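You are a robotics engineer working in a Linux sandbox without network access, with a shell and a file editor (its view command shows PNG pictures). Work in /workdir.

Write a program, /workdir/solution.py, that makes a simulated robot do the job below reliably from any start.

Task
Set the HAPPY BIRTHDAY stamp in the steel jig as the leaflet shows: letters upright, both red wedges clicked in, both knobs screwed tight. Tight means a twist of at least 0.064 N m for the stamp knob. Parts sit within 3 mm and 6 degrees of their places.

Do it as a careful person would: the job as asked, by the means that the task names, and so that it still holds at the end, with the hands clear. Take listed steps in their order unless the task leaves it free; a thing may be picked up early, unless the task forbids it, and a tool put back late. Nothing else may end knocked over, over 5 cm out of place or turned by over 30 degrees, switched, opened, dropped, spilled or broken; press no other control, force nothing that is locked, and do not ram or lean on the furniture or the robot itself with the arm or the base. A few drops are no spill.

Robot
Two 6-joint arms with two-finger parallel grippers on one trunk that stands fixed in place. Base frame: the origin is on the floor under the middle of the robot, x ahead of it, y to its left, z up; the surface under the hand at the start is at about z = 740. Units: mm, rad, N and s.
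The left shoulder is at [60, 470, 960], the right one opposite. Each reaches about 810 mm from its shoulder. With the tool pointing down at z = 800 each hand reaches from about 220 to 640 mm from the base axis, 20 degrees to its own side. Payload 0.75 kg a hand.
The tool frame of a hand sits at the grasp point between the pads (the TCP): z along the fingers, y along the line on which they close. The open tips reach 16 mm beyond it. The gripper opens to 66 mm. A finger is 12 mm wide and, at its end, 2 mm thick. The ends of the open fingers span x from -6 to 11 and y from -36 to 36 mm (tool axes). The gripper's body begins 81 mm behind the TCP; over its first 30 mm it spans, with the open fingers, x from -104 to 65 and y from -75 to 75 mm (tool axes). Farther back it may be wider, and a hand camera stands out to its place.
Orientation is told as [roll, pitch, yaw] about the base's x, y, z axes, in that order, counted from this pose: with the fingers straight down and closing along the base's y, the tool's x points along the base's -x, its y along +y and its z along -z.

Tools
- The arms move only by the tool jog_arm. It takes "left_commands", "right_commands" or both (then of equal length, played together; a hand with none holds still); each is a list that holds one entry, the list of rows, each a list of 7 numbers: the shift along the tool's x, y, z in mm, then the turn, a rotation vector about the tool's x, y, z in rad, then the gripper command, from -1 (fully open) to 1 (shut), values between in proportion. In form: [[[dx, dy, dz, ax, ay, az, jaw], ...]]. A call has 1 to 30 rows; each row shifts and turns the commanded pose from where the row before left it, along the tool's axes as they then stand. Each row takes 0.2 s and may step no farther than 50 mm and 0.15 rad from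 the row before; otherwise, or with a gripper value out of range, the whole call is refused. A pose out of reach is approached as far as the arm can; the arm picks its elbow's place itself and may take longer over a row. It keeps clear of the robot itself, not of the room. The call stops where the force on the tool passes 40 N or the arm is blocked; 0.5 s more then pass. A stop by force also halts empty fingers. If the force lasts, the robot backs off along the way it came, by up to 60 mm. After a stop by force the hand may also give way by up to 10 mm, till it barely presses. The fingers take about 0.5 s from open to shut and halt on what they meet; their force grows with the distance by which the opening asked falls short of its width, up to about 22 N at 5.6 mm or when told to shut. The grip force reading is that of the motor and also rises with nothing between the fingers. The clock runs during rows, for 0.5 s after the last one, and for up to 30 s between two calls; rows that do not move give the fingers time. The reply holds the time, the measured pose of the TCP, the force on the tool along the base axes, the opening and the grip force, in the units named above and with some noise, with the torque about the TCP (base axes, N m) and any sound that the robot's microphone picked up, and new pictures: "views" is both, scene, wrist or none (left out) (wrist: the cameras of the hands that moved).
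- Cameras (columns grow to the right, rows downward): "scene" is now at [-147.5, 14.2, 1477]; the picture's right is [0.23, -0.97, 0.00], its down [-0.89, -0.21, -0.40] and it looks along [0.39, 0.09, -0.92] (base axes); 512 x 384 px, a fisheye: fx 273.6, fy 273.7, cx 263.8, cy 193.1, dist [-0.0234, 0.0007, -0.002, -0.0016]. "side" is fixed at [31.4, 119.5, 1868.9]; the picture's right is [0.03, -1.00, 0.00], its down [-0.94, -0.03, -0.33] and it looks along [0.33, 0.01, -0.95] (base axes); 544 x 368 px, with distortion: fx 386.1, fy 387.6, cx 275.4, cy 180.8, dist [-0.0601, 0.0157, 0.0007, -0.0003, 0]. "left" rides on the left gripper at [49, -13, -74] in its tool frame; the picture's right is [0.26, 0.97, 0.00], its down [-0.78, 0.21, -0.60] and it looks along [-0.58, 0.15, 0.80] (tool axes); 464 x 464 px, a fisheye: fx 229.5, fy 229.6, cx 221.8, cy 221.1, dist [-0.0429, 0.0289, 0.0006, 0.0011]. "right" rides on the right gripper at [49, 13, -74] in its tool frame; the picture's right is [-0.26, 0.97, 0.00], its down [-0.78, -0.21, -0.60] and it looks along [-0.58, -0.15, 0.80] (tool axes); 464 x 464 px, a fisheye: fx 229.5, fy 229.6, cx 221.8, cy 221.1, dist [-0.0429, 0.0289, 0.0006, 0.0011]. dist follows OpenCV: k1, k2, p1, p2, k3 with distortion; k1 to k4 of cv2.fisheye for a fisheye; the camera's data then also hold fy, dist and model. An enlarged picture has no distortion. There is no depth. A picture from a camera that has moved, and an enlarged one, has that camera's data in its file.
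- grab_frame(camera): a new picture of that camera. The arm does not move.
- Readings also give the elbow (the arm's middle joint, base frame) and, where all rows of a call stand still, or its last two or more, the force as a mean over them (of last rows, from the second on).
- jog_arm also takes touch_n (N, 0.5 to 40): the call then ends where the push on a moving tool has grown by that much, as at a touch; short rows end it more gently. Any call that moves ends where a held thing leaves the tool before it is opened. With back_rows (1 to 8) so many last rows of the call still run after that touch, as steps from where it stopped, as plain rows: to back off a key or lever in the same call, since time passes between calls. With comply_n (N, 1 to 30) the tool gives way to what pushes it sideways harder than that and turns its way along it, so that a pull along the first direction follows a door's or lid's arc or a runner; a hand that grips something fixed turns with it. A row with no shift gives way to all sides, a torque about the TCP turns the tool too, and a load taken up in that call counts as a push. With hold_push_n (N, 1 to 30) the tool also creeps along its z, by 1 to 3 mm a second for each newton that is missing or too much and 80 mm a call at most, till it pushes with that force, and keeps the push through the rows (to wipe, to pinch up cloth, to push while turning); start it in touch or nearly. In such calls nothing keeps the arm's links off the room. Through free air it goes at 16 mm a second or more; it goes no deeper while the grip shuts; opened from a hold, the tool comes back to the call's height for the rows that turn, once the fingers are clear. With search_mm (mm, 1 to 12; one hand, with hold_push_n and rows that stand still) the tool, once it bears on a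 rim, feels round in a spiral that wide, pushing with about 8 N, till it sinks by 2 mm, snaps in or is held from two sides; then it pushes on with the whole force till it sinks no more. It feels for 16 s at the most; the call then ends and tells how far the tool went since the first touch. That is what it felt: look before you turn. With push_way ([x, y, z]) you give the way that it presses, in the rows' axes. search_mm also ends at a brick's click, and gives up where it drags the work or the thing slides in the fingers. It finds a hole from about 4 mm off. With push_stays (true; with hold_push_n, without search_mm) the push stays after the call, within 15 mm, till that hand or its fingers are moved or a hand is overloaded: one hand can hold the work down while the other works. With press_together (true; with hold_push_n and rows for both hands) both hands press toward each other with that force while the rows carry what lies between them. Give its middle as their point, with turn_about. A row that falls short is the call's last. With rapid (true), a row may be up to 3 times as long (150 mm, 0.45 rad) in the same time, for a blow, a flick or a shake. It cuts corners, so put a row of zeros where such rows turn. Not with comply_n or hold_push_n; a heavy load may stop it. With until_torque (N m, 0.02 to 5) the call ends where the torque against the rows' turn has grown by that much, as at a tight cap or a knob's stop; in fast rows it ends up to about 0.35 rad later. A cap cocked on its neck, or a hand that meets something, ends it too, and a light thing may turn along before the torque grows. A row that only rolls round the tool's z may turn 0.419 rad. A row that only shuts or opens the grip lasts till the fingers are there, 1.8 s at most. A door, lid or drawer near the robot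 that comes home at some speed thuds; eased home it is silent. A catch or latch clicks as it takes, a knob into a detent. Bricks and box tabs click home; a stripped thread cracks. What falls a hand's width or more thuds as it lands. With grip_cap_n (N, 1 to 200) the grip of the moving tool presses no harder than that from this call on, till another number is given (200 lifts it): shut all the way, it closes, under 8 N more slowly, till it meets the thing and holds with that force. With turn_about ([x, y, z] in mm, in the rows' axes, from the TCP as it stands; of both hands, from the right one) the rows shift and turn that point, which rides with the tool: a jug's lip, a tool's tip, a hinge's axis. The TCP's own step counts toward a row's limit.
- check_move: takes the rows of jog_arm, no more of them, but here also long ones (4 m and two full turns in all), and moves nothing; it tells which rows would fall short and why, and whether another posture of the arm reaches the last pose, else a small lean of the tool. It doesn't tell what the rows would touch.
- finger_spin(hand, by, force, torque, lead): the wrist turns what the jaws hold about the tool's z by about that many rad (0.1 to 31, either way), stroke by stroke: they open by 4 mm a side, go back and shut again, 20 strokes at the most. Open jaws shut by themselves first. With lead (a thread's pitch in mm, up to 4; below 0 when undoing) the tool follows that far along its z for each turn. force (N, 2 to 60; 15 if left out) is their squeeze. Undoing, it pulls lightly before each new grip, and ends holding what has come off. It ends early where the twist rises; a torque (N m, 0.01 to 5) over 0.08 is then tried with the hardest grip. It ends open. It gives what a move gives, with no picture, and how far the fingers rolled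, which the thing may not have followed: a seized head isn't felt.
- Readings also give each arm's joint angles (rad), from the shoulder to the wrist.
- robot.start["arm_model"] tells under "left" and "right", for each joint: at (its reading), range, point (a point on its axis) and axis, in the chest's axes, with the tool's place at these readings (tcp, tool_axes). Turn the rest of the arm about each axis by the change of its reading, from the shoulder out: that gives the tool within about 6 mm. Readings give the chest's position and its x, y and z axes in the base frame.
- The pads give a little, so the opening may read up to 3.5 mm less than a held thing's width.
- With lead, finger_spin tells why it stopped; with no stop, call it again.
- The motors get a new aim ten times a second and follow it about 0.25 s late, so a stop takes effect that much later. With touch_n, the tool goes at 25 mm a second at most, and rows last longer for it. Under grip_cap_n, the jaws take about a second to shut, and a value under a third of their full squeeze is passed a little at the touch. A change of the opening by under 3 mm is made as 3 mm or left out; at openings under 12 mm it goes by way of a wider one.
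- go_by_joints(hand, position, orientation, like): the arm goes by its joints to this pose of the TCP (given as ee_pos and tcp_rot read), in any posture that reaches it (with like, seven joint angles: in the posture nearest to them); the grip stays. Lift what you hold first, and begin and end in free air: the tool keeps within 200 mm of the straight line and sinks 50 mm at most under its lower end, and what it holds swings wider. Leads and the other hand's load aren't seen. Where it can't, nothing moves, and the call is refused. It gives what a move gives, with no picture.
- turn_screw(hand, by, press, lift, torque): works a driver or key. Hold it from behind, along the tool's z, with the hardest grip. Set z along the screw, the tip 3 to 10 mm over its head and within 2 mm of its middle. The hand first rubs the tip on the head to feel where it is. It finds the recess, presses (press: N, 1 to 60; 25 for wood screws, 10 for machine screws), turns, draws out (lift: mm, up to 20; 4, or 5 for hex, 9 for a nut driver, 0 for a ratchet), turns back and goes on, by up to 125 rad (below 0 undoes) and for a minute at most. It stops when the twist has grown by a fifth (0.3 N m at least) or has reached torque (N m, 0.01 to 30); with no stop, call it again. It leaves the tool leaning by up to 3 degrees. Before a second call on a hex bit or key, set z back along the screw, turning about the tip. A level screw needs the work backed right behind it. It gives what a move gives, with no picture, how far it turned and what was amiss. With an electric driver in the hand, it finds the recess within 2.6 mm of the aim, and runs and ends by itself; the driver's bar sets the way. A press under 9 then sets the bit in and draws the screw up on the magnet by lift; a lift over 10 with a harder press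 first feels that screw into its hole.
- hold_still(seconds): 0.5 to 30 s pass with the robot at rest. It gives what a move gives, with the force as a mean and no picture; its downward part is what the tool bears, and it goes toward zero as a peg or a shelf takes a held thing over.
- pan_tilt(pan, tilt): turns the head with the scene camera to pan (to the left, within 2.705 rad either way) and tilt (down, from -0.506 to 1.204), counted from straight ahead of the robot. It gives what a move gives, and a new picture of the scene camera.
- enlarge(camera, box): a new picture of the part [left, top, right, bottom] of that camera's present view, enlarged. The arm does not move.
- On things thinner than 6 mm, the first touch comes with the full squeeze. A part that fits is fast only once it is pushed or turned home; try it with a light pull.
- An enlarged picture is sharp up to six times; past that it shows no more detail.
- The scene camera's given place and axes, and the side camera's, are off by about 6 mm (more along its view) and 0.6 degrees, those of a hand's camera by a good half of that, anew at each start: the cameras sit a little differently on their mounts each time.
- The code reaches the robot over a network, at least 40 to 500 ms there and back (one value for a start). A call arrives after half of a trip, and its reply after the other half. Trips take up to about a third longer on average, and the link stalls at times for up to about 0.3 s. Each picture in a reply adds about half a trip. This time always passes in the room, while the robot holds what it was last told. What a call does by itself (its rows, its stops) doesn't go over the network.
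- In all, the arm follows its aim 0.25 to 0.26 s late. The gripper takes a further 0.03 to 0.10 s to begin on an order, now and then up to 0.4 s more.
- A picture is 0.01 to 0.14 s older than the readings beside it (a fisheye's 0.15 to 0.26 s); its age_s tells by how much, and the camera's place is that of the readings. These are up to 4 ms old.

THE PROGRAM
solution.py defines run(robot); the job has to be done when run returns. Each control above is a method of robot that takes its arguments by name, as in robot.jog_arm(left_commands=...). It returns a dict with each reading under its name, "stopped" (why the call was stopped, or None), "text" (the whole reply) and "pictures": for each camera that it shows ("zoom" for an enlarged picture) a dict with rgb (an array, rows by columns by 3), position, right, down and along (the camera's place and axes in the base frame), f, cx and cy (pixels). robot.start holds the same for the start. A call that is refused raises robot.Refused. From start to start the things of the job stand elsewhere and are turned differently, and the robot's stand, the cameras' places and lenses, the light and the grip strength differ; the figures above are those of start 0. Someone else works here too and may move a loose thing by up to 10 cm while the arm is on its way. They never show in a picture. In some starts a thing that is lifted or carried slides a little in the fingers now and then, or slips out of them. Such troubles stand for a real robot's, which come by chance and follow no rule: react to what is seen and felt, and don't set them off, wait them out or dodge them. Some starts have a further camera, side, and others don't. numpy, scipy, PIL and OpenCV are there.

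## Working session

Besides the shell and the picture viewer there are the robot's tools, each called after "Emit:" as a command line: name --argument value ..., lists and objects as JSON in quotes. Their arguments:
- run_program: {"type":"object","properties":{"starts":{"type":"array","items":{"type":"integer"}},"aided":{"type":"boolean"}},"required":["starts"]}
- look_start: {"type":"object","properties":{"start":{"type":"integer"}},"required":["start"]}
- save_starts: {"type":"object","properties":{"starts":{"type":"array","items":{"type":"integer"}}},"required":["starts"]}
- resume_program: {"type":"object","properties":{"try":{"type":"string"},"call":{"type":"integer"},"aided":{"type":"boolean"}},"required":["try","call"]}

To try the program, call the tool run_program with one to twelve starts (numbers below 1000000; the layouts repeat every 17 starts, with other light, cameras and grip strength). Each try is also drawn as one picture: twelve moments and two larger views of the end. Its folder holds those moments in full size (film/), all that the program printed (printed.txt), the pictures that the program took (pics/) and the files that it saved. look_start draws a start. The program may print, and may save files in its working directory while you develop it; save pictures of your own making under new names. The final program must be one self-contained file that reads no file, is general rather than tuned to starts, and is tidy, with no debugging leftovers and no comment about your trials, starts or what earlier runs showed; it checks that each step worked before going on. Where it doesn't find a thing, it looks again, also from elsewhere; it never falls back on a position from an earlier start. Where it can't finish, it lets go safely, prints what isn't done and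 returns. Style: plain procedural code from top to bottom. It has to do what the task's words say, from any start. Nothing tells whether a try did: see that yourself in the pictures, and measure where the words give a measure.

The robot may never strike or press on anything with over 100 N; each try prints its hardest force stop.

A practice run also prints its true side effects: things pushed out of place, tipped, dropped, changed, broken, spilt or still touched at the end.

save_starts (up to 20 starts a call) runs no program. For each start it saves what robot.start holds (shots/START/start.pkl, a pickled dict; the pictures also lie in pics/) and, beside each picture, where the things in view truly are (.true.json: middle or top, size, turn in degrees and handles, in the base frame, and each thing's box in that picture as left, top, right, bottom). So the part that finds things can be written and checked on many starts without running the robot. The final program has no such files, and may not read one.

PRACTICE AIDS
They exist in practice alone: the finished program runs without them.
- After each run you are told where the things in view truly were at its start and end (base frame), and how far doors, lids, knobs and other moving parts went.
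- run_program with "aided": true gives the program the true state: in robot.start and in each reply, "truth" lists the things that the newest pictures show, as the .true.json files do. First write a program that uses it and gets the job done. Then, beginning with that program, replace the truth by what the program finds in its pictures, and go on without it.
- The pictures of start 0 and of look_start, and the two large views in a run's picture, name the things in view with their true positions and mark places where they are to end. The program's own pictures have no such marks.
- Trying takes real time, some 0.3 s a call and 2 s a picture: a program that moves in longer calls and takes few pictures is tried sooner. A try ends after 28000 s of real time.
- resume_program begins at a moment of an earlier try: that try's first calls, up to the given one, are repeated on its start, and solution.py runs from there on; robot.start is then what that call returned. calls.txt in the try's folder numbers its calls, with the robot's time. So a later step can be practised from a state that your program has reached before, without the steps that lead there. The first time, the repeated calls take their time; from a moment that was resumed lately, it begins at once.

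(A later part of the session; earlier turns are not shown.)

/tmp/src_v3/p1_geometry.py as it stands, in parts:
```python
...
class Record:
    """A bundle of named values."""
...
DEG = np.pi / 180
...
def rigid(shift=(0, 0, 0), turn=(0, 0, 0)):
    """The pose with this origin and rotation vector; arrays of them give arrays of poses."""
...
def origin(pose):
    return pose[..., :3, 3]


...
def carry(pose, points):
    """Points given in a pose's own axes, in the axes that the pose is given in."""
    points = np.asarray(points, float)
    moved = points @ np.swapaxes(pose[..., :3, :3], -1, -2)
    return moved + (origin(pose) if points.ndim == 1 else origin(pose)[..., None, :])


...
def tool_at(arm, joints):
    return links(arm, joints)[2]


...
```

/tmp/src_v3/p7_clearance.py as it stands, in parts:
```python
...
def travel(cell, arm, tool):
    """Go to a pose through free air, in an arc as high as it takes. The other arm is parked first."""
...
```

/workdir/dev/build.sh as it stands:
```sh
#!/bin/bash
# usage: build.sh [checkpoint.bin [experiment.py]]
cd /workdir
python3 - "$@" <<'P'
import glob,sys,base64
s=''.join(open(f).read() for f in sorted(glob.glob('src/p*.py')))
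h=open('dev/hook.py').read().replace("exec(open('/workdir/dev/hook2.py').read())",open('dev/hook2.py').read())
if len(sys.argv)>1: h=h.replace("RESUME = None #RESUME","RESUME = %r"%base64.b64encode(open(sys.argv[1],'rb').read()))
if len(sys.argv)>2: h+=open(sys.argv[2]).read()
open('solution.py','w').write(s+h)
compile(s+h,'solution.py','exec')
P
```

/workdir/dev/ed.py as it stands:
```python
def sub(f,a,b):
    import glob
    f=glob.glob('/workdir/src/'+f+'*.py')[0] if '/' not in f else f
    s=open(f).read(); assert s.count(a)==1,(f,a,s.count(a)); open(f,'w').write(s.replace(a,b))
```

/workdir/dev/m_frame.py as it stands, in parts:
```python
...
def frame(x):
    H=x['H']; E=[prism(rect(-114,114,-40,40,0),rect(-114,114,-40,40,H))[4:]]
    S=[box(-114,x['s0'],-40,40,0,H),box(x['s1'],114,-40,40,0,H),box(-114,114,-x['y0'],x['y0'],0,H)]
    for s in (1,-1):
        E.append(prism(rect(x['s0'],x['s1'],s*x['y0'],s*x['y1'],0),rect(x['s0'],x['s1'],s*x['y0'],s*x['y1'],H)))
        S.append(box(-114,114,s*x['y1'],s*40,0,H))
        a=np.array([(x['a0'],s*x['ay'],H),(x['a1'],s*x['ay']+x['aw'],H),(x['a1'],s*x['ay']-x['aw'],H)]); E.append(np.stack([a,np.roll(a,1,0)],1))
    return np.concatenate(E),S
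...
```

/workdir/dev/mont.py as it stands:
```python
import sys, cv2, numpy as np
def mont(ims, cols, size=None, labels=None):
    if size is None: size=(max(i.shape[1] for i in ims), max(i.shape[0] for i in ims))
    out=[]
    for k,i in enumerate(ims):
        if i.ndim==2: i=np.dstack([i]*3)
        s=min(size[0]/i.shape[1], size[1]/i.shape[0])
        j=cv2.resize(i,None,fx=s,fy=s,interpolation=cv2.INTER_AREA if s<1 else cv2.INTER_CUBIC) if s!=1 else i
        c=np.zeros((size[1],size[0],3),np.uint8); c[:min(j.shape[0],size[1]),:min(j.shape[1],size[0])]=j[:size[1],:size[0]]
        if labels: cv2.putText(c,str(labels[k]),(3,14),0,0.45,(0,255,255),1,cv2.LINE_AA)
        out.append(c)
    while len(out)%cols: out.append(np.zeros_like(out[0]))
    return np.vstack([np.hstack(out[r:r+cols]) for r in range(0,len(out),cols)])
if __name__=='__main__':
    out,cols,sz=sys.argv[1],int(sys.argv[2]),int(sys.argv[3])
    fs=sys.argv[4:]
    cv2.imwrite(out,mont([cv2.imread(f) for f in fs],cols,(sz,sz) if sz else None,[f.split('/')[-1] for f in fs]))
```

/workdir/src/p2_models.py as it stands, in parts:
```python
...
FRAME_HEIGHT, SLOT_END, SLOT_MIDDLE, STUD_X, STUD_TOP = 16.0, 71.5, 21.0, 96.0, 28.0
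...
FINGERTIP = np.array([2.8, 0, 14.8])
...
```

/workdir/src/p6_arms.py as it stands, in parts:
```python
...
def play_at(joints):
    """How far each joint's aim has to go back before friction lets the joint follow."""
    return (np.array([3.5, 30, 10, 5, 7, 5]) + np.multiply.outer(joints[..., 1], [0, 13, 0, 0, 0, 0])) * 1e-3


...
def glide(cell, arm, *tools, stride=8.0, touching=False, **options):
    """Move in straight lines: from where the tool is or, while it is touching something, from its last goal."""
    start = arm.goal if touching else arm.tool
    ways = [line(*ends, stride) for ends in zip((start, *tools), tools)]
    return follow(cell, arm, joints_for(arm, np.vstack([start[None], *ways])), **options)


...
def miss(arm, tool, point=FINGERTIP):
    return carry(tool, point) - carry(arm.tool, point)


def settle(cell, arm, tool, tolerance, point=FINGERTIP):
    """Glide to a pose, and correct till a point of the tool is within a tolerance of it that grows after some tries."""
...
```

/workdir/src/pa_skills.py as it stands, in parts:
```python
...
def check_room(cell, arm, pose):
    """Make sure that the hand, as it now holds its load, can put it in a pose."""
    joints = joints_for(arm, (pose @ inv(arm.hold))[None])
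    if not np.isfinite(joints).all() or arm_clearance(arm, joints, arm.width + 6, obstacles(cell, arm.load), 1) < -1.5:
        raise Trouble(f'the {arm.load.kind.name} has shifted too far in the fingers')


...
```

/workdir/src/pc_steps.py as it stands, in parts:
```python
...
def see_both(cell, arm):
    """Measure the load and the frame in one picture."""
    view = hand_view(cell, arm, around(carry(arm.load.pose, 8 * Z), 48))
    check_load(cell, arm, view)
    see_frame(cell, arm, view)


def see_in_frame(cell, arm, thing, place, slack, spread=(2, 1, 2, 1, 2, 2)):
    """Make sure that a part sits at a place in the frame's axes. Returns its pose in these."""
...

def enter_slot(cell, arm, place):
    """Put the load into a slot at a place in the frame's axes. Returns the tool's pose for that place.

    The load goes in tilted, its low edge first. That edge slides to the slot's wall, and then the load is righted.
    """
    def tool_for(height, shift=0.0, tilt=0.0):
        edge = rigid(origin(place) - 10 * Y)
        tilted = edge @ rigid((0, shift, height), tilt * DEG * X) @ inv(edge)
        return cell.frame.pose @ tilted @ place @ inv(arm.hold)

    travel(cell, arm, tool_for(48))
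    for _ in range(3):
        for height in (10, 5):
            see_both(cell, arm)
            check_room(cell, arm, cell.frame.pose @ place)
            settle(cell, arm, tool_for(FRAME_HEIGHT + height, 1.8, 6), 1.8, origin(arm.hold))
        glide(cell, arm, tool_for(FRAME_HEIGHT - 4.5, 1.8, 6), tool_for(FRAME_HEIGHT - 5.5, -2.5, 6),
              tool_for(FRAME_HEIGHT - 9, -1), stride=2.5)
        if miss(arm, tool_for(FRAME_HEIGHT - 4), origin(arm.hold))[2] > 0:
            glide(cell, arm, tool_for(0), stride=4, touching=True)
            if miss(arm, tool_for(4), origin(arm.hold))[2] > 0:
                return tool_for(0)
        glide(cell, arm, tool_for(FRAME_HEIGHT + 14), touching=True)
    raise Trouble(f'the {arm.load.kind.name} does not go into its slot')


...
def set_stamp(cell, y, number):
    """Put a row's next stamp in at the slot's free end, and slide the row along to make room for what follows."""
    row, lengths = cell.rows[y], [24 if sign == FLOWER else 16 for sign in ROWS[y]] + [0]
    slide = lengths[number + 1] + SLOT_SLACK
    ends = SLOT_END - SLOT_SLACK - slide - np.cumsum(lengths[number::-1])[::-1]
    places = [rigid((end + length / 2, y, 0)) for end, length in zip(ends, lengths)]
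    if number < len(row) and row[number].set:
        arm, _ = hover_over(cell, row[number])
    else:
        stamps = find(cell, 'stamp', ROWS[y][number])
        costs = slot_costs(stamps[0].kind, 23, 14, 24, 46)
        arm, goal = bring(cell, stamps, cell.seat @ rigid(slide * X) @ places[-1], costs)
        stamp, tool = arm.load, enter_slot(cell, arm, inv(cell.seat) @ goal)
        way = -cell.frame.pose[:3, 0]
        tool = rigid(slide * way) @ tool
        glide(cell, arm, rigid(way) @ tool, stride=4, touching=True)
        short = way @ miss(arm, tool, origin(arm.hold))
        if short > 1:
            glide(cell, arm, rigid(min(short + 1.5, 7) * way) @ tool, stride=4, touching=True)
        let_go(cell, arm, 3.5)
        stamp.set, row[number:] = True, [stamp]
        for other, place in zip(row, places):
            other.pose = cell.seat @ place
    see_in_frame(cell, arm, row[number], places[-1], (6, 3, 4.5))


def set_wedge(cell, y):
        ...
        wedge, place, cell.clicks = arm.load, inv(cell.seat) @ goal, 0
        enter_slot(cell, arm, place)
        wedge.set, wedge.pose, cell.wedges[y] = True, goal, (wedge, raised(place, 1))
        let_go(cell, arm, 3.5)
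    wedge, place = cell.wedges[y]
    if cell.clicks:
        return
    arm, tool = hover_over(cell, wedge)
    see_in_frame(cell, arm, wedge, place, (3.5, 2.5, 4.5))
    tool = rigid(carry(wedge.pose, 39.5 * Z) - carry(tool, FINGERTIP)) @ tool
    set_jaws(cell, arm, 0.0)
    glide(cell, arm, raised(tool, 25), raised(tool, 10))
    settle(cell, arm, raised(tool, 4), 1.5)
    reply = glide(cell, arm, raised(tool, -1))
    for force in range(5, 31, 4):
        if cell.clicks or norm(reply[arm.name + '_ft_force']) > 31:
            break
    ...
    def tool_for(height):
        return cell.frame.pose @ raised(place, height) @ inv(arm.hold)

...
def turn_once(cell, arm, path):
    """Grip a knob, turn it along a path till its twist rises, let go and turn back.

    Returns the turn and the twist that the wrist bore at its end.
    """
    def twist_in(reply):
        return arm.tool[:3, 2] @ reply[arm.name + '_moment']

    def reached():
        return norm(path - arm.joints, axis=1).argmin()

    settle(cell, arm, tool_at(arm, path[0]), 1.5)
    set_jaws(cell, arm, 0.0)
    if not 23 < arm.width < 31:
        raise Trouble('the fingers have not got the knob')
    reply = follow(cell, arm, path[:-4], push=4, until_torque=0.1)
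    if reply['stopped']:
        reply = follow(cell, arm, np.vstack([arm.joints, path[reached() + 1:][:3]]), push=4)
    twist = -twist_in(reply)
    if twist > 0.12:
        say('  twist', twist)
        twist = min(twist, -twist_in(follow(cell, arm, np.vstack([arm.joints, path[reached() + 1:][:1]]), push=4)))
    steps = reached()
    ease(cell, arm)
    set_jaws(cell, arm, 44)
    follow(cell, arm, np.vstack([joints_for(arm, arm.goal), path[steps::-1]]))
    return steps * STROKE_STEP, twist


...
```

```bash
cd /workdir; cat > dev/t_j.py <<'E'
exec(open('dev/lib.py').read())
np.set_printoptions(precision=1)
M=pickle.load(open(sys.argv[1]+'/moves.pkl','rb')); lo,hi=int(sys.argv[2]),int(sys.argv[3])
for name,c,j0,l0,goal,j1,l1,n,k,load in M:
    if lo<=c<=hi:
        print(c,name[0],n,'want',1e3*(goal-j0),'dlean*play',1e3*(l1-l0)*play_at(goal),'moved',1e3*(j1-j0))
print(goal)
E
python3 dev/t_j.py runs/028_start128 960 977; grep -n "settle 10\|settle 9\|settle 8" runs/02[5-8]*/say.txt | cut -c1-200
```

```text
960 l 2 want [ -3.2  14.9 -29.2   1.8  19.2   1.2] dlean*play [0.  0.  0.  0.  0.  2.1] moved [ -4.   14.3 -29.1   3.2  22.1   1.4]
962 l 17 want [  39.4  -44.7   90.  -130.   -78.7 1655.8] dlean*play [ 3.5  0.   0.  -5.   0.   2.9] moved [  37.   -41.4   83.3 -123.7  -72.6 1656.6]
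963 l 3 want [0. 0. 0. 0. 0. 0.] dlean*play [ -1.8 -21.9   5.    2.5  -3.5  -2.5] moved [-2.3 -7.2  0.2  1.3  3.7 -0. ]
965 l 18 want [  -32.6    44.2   -83.2   116.2    72.4 -1652.2] dlean*play [-1.8 22.1 -5.   2.5  3.5 -2.5] moved [  -33.7    38.6   -68.4   119.2    58.6 -1649.1]
967 l 2 want [ 1.2 -9.8 16.2 -2.  -7.3 -7.1] dlean*play [  3.5 -44.1  10.   -3.3  -7.    0. ] moved [  0.2 -14.6  28.4  -4.4 -11.5  -8.9]
968 l 2 want [  1.    4.8 -12.2   2.4   4.3   1.8] dlean*play [  0.   44.1 -10.    3.3   7.    3. ] moved [  2.4  12.5 -35.4   1.8  20.3   3.4]
969 l 2 want [ -1.5  -7.7  23.2   0.6 -16.   -1.6] dlean*play [ -3.5 -44.1  10.    0.   -7.   -2.7] moved [ -1.4  -5.6  30.8   2.3 -21.7  -3.2]
970 l 2 want [-0.  -2.1 -7.6 -1.7  5.6  1.5] dlean*play [  0.    0.  -10.   -2.9   7.    2.6] moved [ -1.7  -2.5 -17.5   1.8  13.4  -2.8]
971 l 2 want [ 1.7  0.4  9.9 -3.5 -7.7  4.4] dlean*play [ 3.5 17.7 10.  -2.1 -7.   2.1] moved [  2.2  -1.8  40.   -8.3 -32.7  10.4]
972 l 3 want [ -0.5   2.2 -30.1   4.8  25.   -6. ] dlean*play [ -1.7  26.4 -10.    5.    7.   -5. ] moved [ -0.7   6.1 -61.8   9.9  49.1  -8. ]
973 l 2 want [  0.2  -3.9  31.7  -5.  -24.1   2. ] dlean*play [  0.7 -44.1  10.   -5.   -7.    3.4] moved [  0.3  -1.8  37.3  -6.1 -28.4   1.1]
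974 l 2 want [-0.1 -2.1 -5.7  1.1  4.3  0.9] dlean*play [ -0.3   0.  -10.    1.8   7.    1.6] moved [  0.2  -3.1 -18.2  -2.3  14.    6.6]
975 l 2 want [-0.3  1.  12.5  3.4 -9.6 -5.7] dlean*play [-0.9 44.1 10.   3.2 -7.  -4.9] moved [ -0.1  -0.1  30.4   9.3 -23.3 -12.1]
976 l 2 want [ -0.2   1.1 -17.9  -6.   13.6   6.4] dlean*play [ -0.7   0.  -10.   -5.    7.    5. ] moved [  0.4   4.2 -37.4 -13.8  26.6  11.1]
977 l 2 want [0. 0. 0. 0. 0. 0.] dlean*play [  1.1 -22.1   5.    2.5  -3.5  -2.5] moved [ -0.4   1.6 -30.9  -1.9  18.7   0.3]
[-0.1 -0.6  2.3 -0.   1.4 -0.1]
runs/027_start113/say.txt:23:[136 282s]     settle 8 [ 0.9   0.13 -0.35] [-0.01 -0.35 -0.11]
runs/027_start113/say.txt:131:[330 633s]     settle 10 [1.03 1.14 2.09] [ 0.19 -0.53 -0.11]
runs/027_start113/say.txt:150:[364 690s]     settle 9 [-1.12 -0.11  0.74] [-0.31  0.5  -0.06]
runs/027_start113/say.txt:556:[1224 2335s]     settle 9 [0.65 0.21 0.57] [-0.13  0.   -0.12]
runs/027_start113/say.txt:559:[1233 2346s]     settle 8 [0.08 0.42 1.68] [ 0.28 -0.18 -0.07]
runs/027_start117/say.txt:140:[360 662s]     settle 8 [0.19 0.3  1.44] [-0.13 -0.03  0.17]
runs/027_start117/say.txt:249:[647 1202s]     settle 8 [-0.59 -1.28  1.66] [ 0.23  0.07 -0.43]
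runs/027_start118/say.txt:234:[572 1081s]     settle 8 [-0.83 -0.95 -1.08] [-0.15  0.15 -0.06]
runs/027_start118/say.txt:432:[951 1809s]     settle 8 [-0.5   0.91 -2.27] [-0.09  0.12  0.04]
runs/027_start119/say.txt:329:[764 1401s]     settle 8 [-1.03 -0.41 -1.07] [-0.05  0.17 -0.  ]
runs/027_start126/say.txt:388:[844 1468s]     settle 9 [-0.33 -1.51  2.36] [-0.32  0.13 -0.22]
runs/028_start121/say.txt:247:[551 1114s]     settle 9 [-0.62  0.01 -0.36] [-0.05  0.07 -0.19]
runs/028_start128/say.txt:25:[129 271s]     settle 10 [-0.   -0.29  1.65] [ 0.01  0.15 -0.16]
runs/028_start128/say.txt:401:[953 1750s]     settle 8 [-0.8   0.61 -0.28] [0.18 0.17 0.35]
runs/028_start128/say.txt:468:[1096 2030s]     settle 8 [-1.45  0.84 -0.79] [-0.07  0.09 -0.21]
runs/028_start129/say.txt:467:[1070 2142s]     settle 8 [ 0.21 -0.99 -1.95] [-0.3   0.05 -0.37]
runs/028_start130/say.txt:35:[148 306s]     settle 8 [1.93 0.56 0.88] [ 0.18 -0.35  0.08]
runs/028_start130/say.txt:49:[164 332s]     settle 8 [ 0.02  0.08 -0.37] [ 0.17 -0.01  0.07]
runs/028_start132/say.txt:479:[1009 2141s]     settle 10 [ 0.04  0.4  -0.32] [-0.24  0.41  0.19]
```

```bash
cd /workdir; cat > dev/t_settle.py <<'E'
exec(open('dev/lib.py').read())
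np.set_printoptions(precision=2)
R=[]
for run in sorted(sum([glob.glob(a) for a in sys.argv[1:]],[])):
    if not os.path.exists(run+'/moves.pkl'): continue
    M=pickle.load(open(run+'/moves.pkl','rb'))
    k=0
    arm=Record(shoulder=np.zeros(3))
    while k<len(M):
        e=k
        while e+1<len(M) and M[e+1][0]==M[k][0] and np.abs(M[e+1][4]-M[k][4]).max()<1e-6 and M[e+1][1]==M[e][1]+1: e+=1
        errs=[norm(carry(tool_at(arm,m[4]),FINGERTIP)-carry(tool_at(arm,m[5]),FINGERTIP)) for m in M[k:e+1]]
        if M[k][7]<=5: R.append((M[k][4][2],e-k+1,max(errs[1:]+[0]),M[k][4][1],M[k][4][4],M[k][9]))
        k=e+1
R=np.array(R)
edges=[0,0.55,0.6,0.7,0.8,0.9,1.0,1.2,1.5,2,2.4,3]
for a,b in zip(edges,edges[1:]):
    s=R[(R[:,0]>=a)&(R[:,0]<b)]
    if len(s): print('elbow %.2f-%.2f n %5d  tries>=4 %.3f  >=7 %.4f  worst later err>4 %.3f >7 %.4f'%(a,b,len(s),(s[:,1]>=4).mean(),(s[:,1]>=7).mean(),(s[:,2]>4).mean(),(s[:,2]>7).mean()))
E
grep -c glob dev/lib.py; sed -i '1a import glob,os' dev/t_settle.py; python3 dev/t_settle.py 'runs/02[5-8]*'; grep -h STROKE runs/02[7-8]*/say.txt | awk '{printf "%s %s %.0f | ", $4,$5,$6}'
```

```text
3
elbow 0.00-0.55 n    24  tries>=4 0.083  >=7 0.0417  worst later err>4 0.083 >7 0.0417
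elbow 0.55-0.60 n   102  tries>=4 0.157  >=7 0.0882  worst later err>4 0.118 >7 0.0294
elbow 0.60-0.70 n   408  tries>=4 0.113  >=7 0.0392  worst later err>4 0.078 >7 0.0172
elbow 0.70-0.80 n   199  tries>=4 0.080  >=7 0.0302  worst later err>4 0.040 >7 0.0050
elbow 0.80-0.90 n   615  tries>=4 0.068  >=7 0.0163  worst later err>4 0.024 >7 0.0016
elbow 0.90-1.00 n  1027  tries>=4 0.066  >=7 0.0068  worst later err>4 0.016 >7 0.0019
elbow 1.00-1.20 n  1417  tries>=4 0.042  >=7 0.0064  worst later err>4 0.008 >7 0.0007
elbow 1.20-1.50 n  4254  tries>=4 0.038  >=7 0.0024  worst later err>4 0.005 >7 0.0000
elbow 1.50-2.00 n  2569  tries>=4 0.044  >=7 0.0019  worst later err>4 0.004 >7 0.0000
elbow 2.00-2.40 n   307  tries>=4 0.052  >=7 0.0065  worst later err>4 0.010 >7 0.0000
elbow 2.40-3.00 n    41  tries>=4 0.049  >=7 0.0244  worst later err>4 0.000 >7 0.0000
left 17 20 | right 30 0 | left 30 0 | right 30 0 | left 30 0 | right 30 0 | left 30 0 | right 30 0 | left 30 0 | right 30 0 | left 18 20 | right 30 0 | left 30 0 | right 30 0 | left 21 5 | right 30 0 | left 30 0 | right 30 0 | left 30 0 | right 30 0 | left 30 0 | right 30 0 | left 21 5 | right 30 0 | left 30 0 | right 30 0 | left 30 0 | right 30 0 | right 30 0 | right 30 0 | left 21 5 | left 21 5 | left 21 5 | right 30 0 | left 30 0 | right 30 0 | left 16 20 | right 30 0 | left 30 0 | right 30 0 | left 30 0 | right 30 0 | 
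```

```bash
cd /workdir; grep -h -B1 -A1 LOWER runs/028_start130/say.txt | grep -v "^--" | cut -c1-170; for r in runs/02[5-8]*; do echo $(basename $r) $(grep -c LOWER $r/say.txt 2>/dev/null) $(grep LOWER $r/say.txt 2>/dev/null| tail -1 | cut -d' ' -f3-); done
```

```text
[135 285s]   fit r frameH share 0.76 [-0.   -0.01 -0.02] [-0.05  0.    0.01] z 12.0 w 20.9
[135 285s]   LOWER 0 [-1.03  0.87  3.85] [-0.09  0.83 -0.19]
[136 289s]     glide 10 miss [-1.03 -0.77 -3.83] [-0.36  0.16 -0.18] [17.0, 15.0, -6.4]
[137 289s]   fit r frameH share 0.74 [0.01 0.06 0.08] [ 0.31 -0.04  0.04] z 11.3 w 20.9
[137 289s]   LOWER 2 [-1.07  1.13  3.29] [-0.32  1.33  0.05]
[138 292s]     glide 10 miss [-1.59 -2.38 -5.1 ] [-0.53 -0.14 -0.02] [16.6, 15.6, -4.6]
[139 292s]   fit r frameH share 0.74 [0.   0.01 0.01] [ 0.07 -0.01 -0.  ] z 12.5 w 20.9
[139 292s]   LOWER 4 [-2.5   1.5   4.43] [-0.03  1.66 -0.37]
[140 295s]     glide 2 miss [-2.51 -1.49 -3.3 ] [-0.24 -0.02  0.05] [-0.5, -0.1, 1.0]
[151 311s]   fit r frameH share 0.76 [ 0.   -0.   -0.01] [-0.05 -0.   -0.  ] z 12.3 w 20.9
[151 311s]   LOWER 0 [-2.69  1.94  4.18] [ 0.17  1.85 -0.54]
[152 314s]     glide 10 miss [-1.09 -1.07 -4.21] [-0.46  0.5  -0.05] [18.9, 16.8, -5.5]
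[153 314s]   fit r frameH share 0.77 [-0.   -0.01 -0.  ] [-0.04  0.01  0.  ] z 12.1 w 20.9
[153 314s]   LOWER 2 [-1.4   1.18  3.97] [ 0.09  1.54 -0.25]
[154 318s]     glide 10 miss [-1.13 -0.57 -4.15] [-0.23  0.56  0.06] [17.5, 16.1, -7.2]
[155 318s]   fit r frameH share 0.75 [0.02 0.05 0.07] [ 0.38 -0.06  0.04] z 12.0 w 20.9
[155 318s]   LOWER 4 [-0.93  1.18  4.  ] [ 0.13  1.47 -0.32]
[156 321s]     glide 2 miss [0.   0.09 1.39] [0.06 0.28 0.08] [-14.8, -11.9, -0.3]
[167 336s]   fit r frameH share 0.76 [ 0.   -0.01  0.01] [-0.01  0.    0.  ] z 11.6 w 20.9
[167 336s]   LOWER 0 [-1.72  1.68  3.51] [-0.26  1.62 -0.13]
[168 340s]     glide 10 miss [-0.79 -0.59 -1.99] [-0.13  0.1  -0.3 ] [14.8, 13.4, -6.7]
[169 340s]   fit r frameH share 0.76 [0.01 0.02 0.01] [ 0.07 -0.02 -0.01] z 9.5 w 20.9
[169 340s]   LOWER 2 [-0.75  0.91  1.34] [-0.34  0.46 -0.03]
[174 348s]   fit r frame share 0.88 [ 0.16  0.15 -0.21] [-0.49 -0.03  0.09] z 8.6 w 65.8
025_start101
025_start102
025_start103
025_start104
026_start105
026_start106
026_start107
026_start108
026_start109
026_start110
026_start111
026_start112
027_start113 2 LOWER 2 [-0.05 0.04 0.9 ] [-0.06 -0.18 0.01]
027_start114 1 LOWER 0 [ 0.4 -0.09 1.09] [-0.32 0.24 0.02]
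027_start115 2 LOWER 2 [0.88 0.25 0.6 ] [0.61 0.04 0.18]
027_start116 1 LOWER 0 [-0.54 0.07 0.33] [0.01 0.14 0.15]
027_start117 3 LOWER 4 [-0.2 1.01 0.33] [0.19 0.08 0.12]
027_start118 1 LOWER 0 [-0.5 0.45 0.59] [-0.18 -0.1 0.16]
027_start119 1 LOWER 0 [0.65 0.24 0.56] [ 0.38 0. -0.06]
027_start126 6 LOWER 2 [0.27 0.42 0.94] [-0.01 0.14 0.13]
028_start120 2 LOWER 2 [0.37 0.88 0.74] [-0.04 -0.1 -0.19]
028_start121 3 LOWER 4 [0.69 0.85 0.96] [-0.51 0.88 -0.02]
028_start122 2 LOWER 2 [0.05 0.85 1.96] [0.14 0.05 0.1 ]
028_start123 2 LOWER 2 [0.12 1.13 1.43] [ 0.37 0.61 -0.12]
028_start124 1 LOWER 0 [ 0.82 -0.22 1.82] [ 0.16 0.41 -0.08]
028_start125 1 LOWER 0 [-0.29 1.28 1.92] [ 0.45 0.63 -0.05]
028_start127 3 LOWER 4 [ 0.8 -0.72 1.06] [-0.1 0.12 -0.1 ]
028_start128 3 LOWER 4 [ 0.08 0.38 -0.16] [-0.1 0.02 0.08]
028_start129 2 LOWER 2 [0.57 0.47 1.54] [0.54 0.05 0.13]
028_start130 8 LOWER 2 [-0.75 0.91 1.34] [-0.34 0.46 -0.03]
028_start131 2 LOWER 2 [0.62 0.16 1.03] [0.1 0.4 0.09]
028_start132 1 LOWER 0 [0.69 0.48 0.75] [ 0.33 -0.11 0.07]
```

```bash
cd /workdir; grep -B12 -A12 TROUBLE runs/028_start121/say.txt | cut -c1-190 | head -80
```

```text
[299 609s]   fit r stampYH share 0.72 [-0.    0.    0.01] [-0.04 -0.   -0.08] z 34.0 w 18.7
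[299 609s]   fit r frame share 0.92 [-0.76  1.62  0.5 ] [0.27 0.22 0.24] z 8.5 w 18.7
[302 617s]     glide 3 miss [0.04 1.49 0.56] [ 0.55 -0.09  0.4 ] [-11.2, -10.3, 2.1]
[303 618s]     glide 1 miss [ 0.51  0.62 -0.29] [ 0.3  -0.48  0.41] [-10.9, -9.0, 5.1]
[304 621s]     glide 1 miss [-0.48  2.9  -0.02] [ 0.41 -0.42  0.07] [-12.8, -12.4, 3.6]
[305 622s]     glide 1 miss [-0.41  3.08 -0.1 ] [ 0.48 -0.41  0.07] [-14.0, -13.6, 4.2]
[310 629s]   fit r frame share 0.80 [-1.06  1.68  0.08] [ 0.11 -0.01  0.2 ] z 8.1 w 65.9
[310 629s]   fit r stampY share 0.62 [ 0.57 -0.28  0.61] [-0.18 -0.86 -0.25] z 8.7 w 65.9
[310 629s]   IN FRAME [ 0.84 -0.33  0.61] [-0.18 -0.86 -0.25]
[310 629s] STEP 10 set_stamp 21.0 6
[310 629s] PLAN stamp * [547. 401.] ('left', 'tilt 5', np.float64(20.0), 4.5, False, array([308., -13.]), 5.5)
[313 639s]   fit l stampf share 0.02 [-1.02 -0.29 -0.06] [0.   0.   1.55] z -0.0 w 65.9
[313 639s] TROUBLE the stamp is not as it was seen 
[321 643s] survey {'leaflet': 0, 'jig': 0, 'frame': 0, 'wedge': 2, 'knob': 2} *ABDEHIKLRTY []
[321 643s] PLAN stamp * [577. 330.] ('left', 'tilt 10', np.float64(20.0), 4.5, False, array([301., -19.]), 5.6)
[323 656s]   fit l stampf share 0.50 [-2.33 -0.12  0.09] [-0.11  0.04 -7.67] z 0.1 w 65.9
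[323 656s] TROUBLE the stamp is not as it was seen 
[331 661s] survey {'leaflet': 0, 'jig': 0, 'frame': 0, 'wedge': 2, 'knob': 2} *ABDEHIKLRTY []
[336 682s]   POSE stamp share 0.71 [572.47 327.31 758.03] was [576.55 329.96 758.05] axes z [-0. -0.  1.] cpu 43
[336 682s]   READ * 0.60 [-0. -0.  1.]
[336 682s] PLAN stamp * [573. 327.] ('left', 'tilt 10', np.float64(20.0), 4.5, False, array([305., -42.]), 5.6)
[338 716s]   fit l stampf share 0.83 [-0.46 -0.47  0.32] [0.07 0.27 0.19] z 0.3 w 65.9
[346 728s]   fit l stampfH share 0.88 [-1.38  0.27 -0.8 ] [-0.14 -0.62  0.12] z 35.9 w 18.7
[348 733s]   fit l stampfH share 0.77 [ 0.25 -0.19  0.01] [-0.01  0.24 -0.14] z 35.0 w 18.7
[348 733s]   fit l stampfH share 0.77 [ 0. -0. -0.] [-0.   -0.   -0.01] z 35.1 w 18.7
[355 745s] PLAN stamp * [305. -42.] ('right', 'tilt 15', np.float64(20.0), 4.5, True, array([467., -85.]), 3.8)
[358 757s]   fit r stampf share 0.94 [-0.89 -0.3   0.91] [0.56 0.35 0.27] z 0.9 w 65.9
[365 768s]   fit r stampfH share 0.83 [-1.52  0.21 -0.4 ] [-0.57  0.45 -0.98] z 35.9 w 18.7
[367 771s]   fit r stampfH share 0.75 [-0.09  0.07  0.09] [-0.04  0.03  0.06] z 53.6 w 18.7
```

```bash
cd /workdir; python3 - <<'E'
exec(open('dev/ed.py').read())
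sub('pc', """    travel(cell, arm, tool_for(48))
    for _ in range(3):
        for height in (10, 5):
            see_both(cell, arm)
            check_room(cell, arm, cell.frame.pose @ place)
            settle(cell, arm, tool_for(FRAME_HEIGHT + height, 1.8, 6), 1.8, origin(arm.hold))
        glide(cell, arm, tool_for(FRAME_HEIGHT - 4.5, 1.8, 6), tool_for(FRAME_HEIGHT - 5.5, -2.5, 6),
              tool_for(FRAME_HEIGHT - 9, -1), stride=2.5)
        if miss(arm, tool_for(FRAME_HEIGHT - 4), origin(arm.hold))[2] > 0:
            glide(cell, arm, tool_for(0), stride=4, touching=True)
            if miss(arm, tool_for(4), origin(arm.hold))[2] > 0:
""", """    travel(cell, arm, tool_for(48))
    for _ in range(3):
        for height in (10, 5):
            see_both(cell, arm)
            check_room(cell, arm, cell.frame.pose @ place)
            settle(cell, arm, tool_for(FRAME_HEIGHT + height, 1.8, tilt), 1.8, origin(arm.hold))
        glide(cell, arm, tool_for(FRAME_HEIGHT - 4.5, 1.8, tilt), tool_for(FRAME_HEIGHT - 5.5, -2.5, tilt),
              tool_for(FRAME_HEIGHT - 9, -1), stride=2.5)
        if miss(arm, tool_for(FRAME_HEIGHT - 4), origin(arm.hold))[2] > 0:
            glide(cell, arm, tool_for(0), stride=4, touching=True)
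            if miss(arm, tool_for(5.5), origin(arm.hold))[2] > 0:
""")
sub('pc', "def enter_slot(cell, arm, place):", "def enter_slot(cell, arm, place, tilt):")
sub('pc', """    def tool_for(height, shift=0.0, tilt=0.0):
        edge = rigid(origin(place) - 10 * Y)
        tilted = edge @ rigid((0, shift, height), tilt * DEG * X) @ inv(edge)""", """    def tool_for(height, shift=0.0, angle=0.0):
        edge = rigid(origin(place) - 10 * Y)
        tilted = edge @ rigid((0, shift, height), angle * X) @ inv(edge)""")
sub('pc', "enter_slot(cell, arm, inv(cell.seat) @ goal)", "enter_slot(cell, arm, inv(cell.seat) @ goal, 6 * DEG)")
sub('pc', "        enter_slot(cell, arm, place)\n", "        enter_slot(cell, arm, place, 12 * DEG)\n")
sub('pc', "see_in_frame(cell, arm, wedge, place, (3.5, 2.5, 4.5))", "see_in_frame(cell, arm, wedge, place, (3.5, 2.5, 6))")
sub('pc', "settle(cell, arm, tool_at(arm, path[0]), 1.5)", "settle(cell, arm, tool_at(arm, path[0]), 2.2)")
E
dev/build.sh; grep -h -A14 "STEP 18\|STEP 19" runs/028_start131/say.txt | cut -c1-170 | head -5; grep -h "PRESS\|snap" runs/028_start12[0-4]/say.txt | cut -c1-150 | head -40
```

```text
[685 1231s] STEP 18 set_stamp -21.0 7
[685 1231s] PLAN stamp Y [573.  53.] ('left', 'tilt 35', np.float64(16.0), 4.5, False, array([289., -46.]), 7.2)
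[688 1243s]   fit l stampY share 0.81 [ 1.39  0.34 -0.3 ] [ 0.2  -1.28 -0.57] z -0.3 w 65.9
[697 1255s]   fit l stampYH share 0.88 [-0.67  0.57  0.06] [-0.03 -1.06  0.12] z 26.8 w 14.8
[700 1266s]   fit l stampYH share 0.90 [0.32 0.26 1.55] [-0.84  3.58 -0.31] z 30.4 w 14.8
[769 1356s] PRESS 5 [ 0.61 -0.45  1.41] [-1.0, -0.2, 8.5] [-0.33 -0.11  0.05]
[770 1358s] PRESS 9 [ 0.47 -0.27  1.55] [-9.9, -8.7, 13.5] [-0.03 -0.31  0.05]
[771 1359s] REPLY jog_arm {} None ['heard: snap']
[771 1359s] PRESS 13 [ 0.45 -0.29  2.34] [-1.6, -1.0, 14.2] [-0.15 -0.28  0.16]
[806 1424s] PRESS 5 [0.49 1.7  1.77] [-2.9, -2.2, 8.9] [-0.04 -0.07  0.32]
[807 1425s] PRESS 9 [0.49 2.01 1.97] [4.9, 4.3, 12.3] [ 0.02 -0.08  0.32]
[808 1426s] REPLY jog_arm {} None ['heard: snap']
[808 1426s] PRESS 13 [0.8  2.27 2.98] [2.5, 2.3, 15.0] [-0.19 -0.2   0.32]
[735 1462s] PRESS 5 [-0.85 -0.31  0.69] [-11.3, -10.1, 8.5] [-0.1   0.07 -0.04]
[736 1464s] PRESS 9 [-0.9  -0.38  0.87] [-9.4, -9.6, 13.2] [ 0.02 -0.1  -0.03]
[737 1465s] REPLY jog_arm {} None ['heard: snap']
[737 1465s] PRESS 13 [-1.09 -0.52  1.81] [-3.4, -4.0, 15.5] [-0.17  0.22 -0.04]
[788 1566s] REPLY jog_arm {} None ['heard: snap']
[788 1566s] PRESS 5 [-0.92 -0.68  1.19] [7.1, 6.7, 10.5] [-0.21  0.24  0.22]
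[800 1440s] PRESS 5 [-1.37 -2.55  1.14] [-8.8, -7.1, 7.6] [-0.43  0.2  -0.28]
[801 1442s] PRESS 9 [-1.37 -2.45  1.24] [8.7, 8.0, 12.8] [-0.43  0.2  -0.28]
[802 1443s] REPLY jog_arm {} None ['heard: snap']
[802 1443s] PRESS 13 [-0.93 -1.94  2.15] [3.5, 3.4, 13.3] [-0.36  0.06 -0.28]
[874 1566s] PRESS 5 [-0.25 -0.81  0.88] [-10.0, -9.0, 9.4] [-0.23  0.17 -0.34]
[875 1567s] PRESS 9 [-0.22 -0.71  0.99] [-3.1, -1.2, 15.1] [-0.22  0.05 -0.28]
[876 1569s] REPLY jog_arm {} None ['heard: snap']
[876 1569s] PRESS 13 [ 0.4  -0.79  1.9 ] [-5.6, -4.3, 17.0] [-0.12  0.   -0.28]
[654 1166s] PRESS 5 [-0.25  1.12  1.26] [-1.8, -0.2, 8.9] [-0.04  0.11 -0.06]
[655 1167s] REPLY jog_arm {} None ['heard: snap']
[655 1167s] PRESS 9 [-0.33  1.12  2.06] [-2.9, -1.5, 10.8] [-0.06  0.06  0.05]
[694 1238s] PRESS 5 [ 1.13 -0.77  2.24] [4.8, 4.0, 9.6] [-0.07 -0.12 -0.45]
[695 1240s] PRESS 9 [ 1.23 -0.56  2.43] [7.5, 5.7, 13.5] [-0.02 -0.14 -0.56]
[696 1241s] REPLY jog_arm {} None ['heard: snap']
[696 1241s] PRESS 13 [ 1.77 -0.35  3.23] [-2.4, -3.0, 11.8] [ 0.   -0.26 -0.44]
[753 1349s] PRESS 5 [0.11 1.59 1.32] [-7.6, -6.6, 9.2] [0.31 0.09 0.22]
[754 1350s] REPLY jog_arm {} None ['heard: snap']
[754 1350s] PRESS 9 [-0.19  0.95  2.43] [7.4, 5.8, 13.5] [0.14 0.15 0.34]
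[803 1438s] PRESS 5 [-0.19  0.41  1.76] [-10.7, -10.4, 6.4] [ 0.22 -0.22  0.03]
[804 1439s] PRESS 9 [-0.08  0.74  1.85] [-5.1, -4.9, 9.6] [ 0.32 -0.26  0.03]
[805 1440s] PRESS 13 [-0.27  0.7   2.06] [4.0, 4.1, 15.4] [ 0.2  -0.27  0.03]
[806 1442s] REPLY jog_arm {} None ['heard: snap']
[806 1442s] PRESS 17 [0.13 0.4  2.76] [-4.6, -3.1, 15.6] [ 0.2  -0.27  0.03]
```

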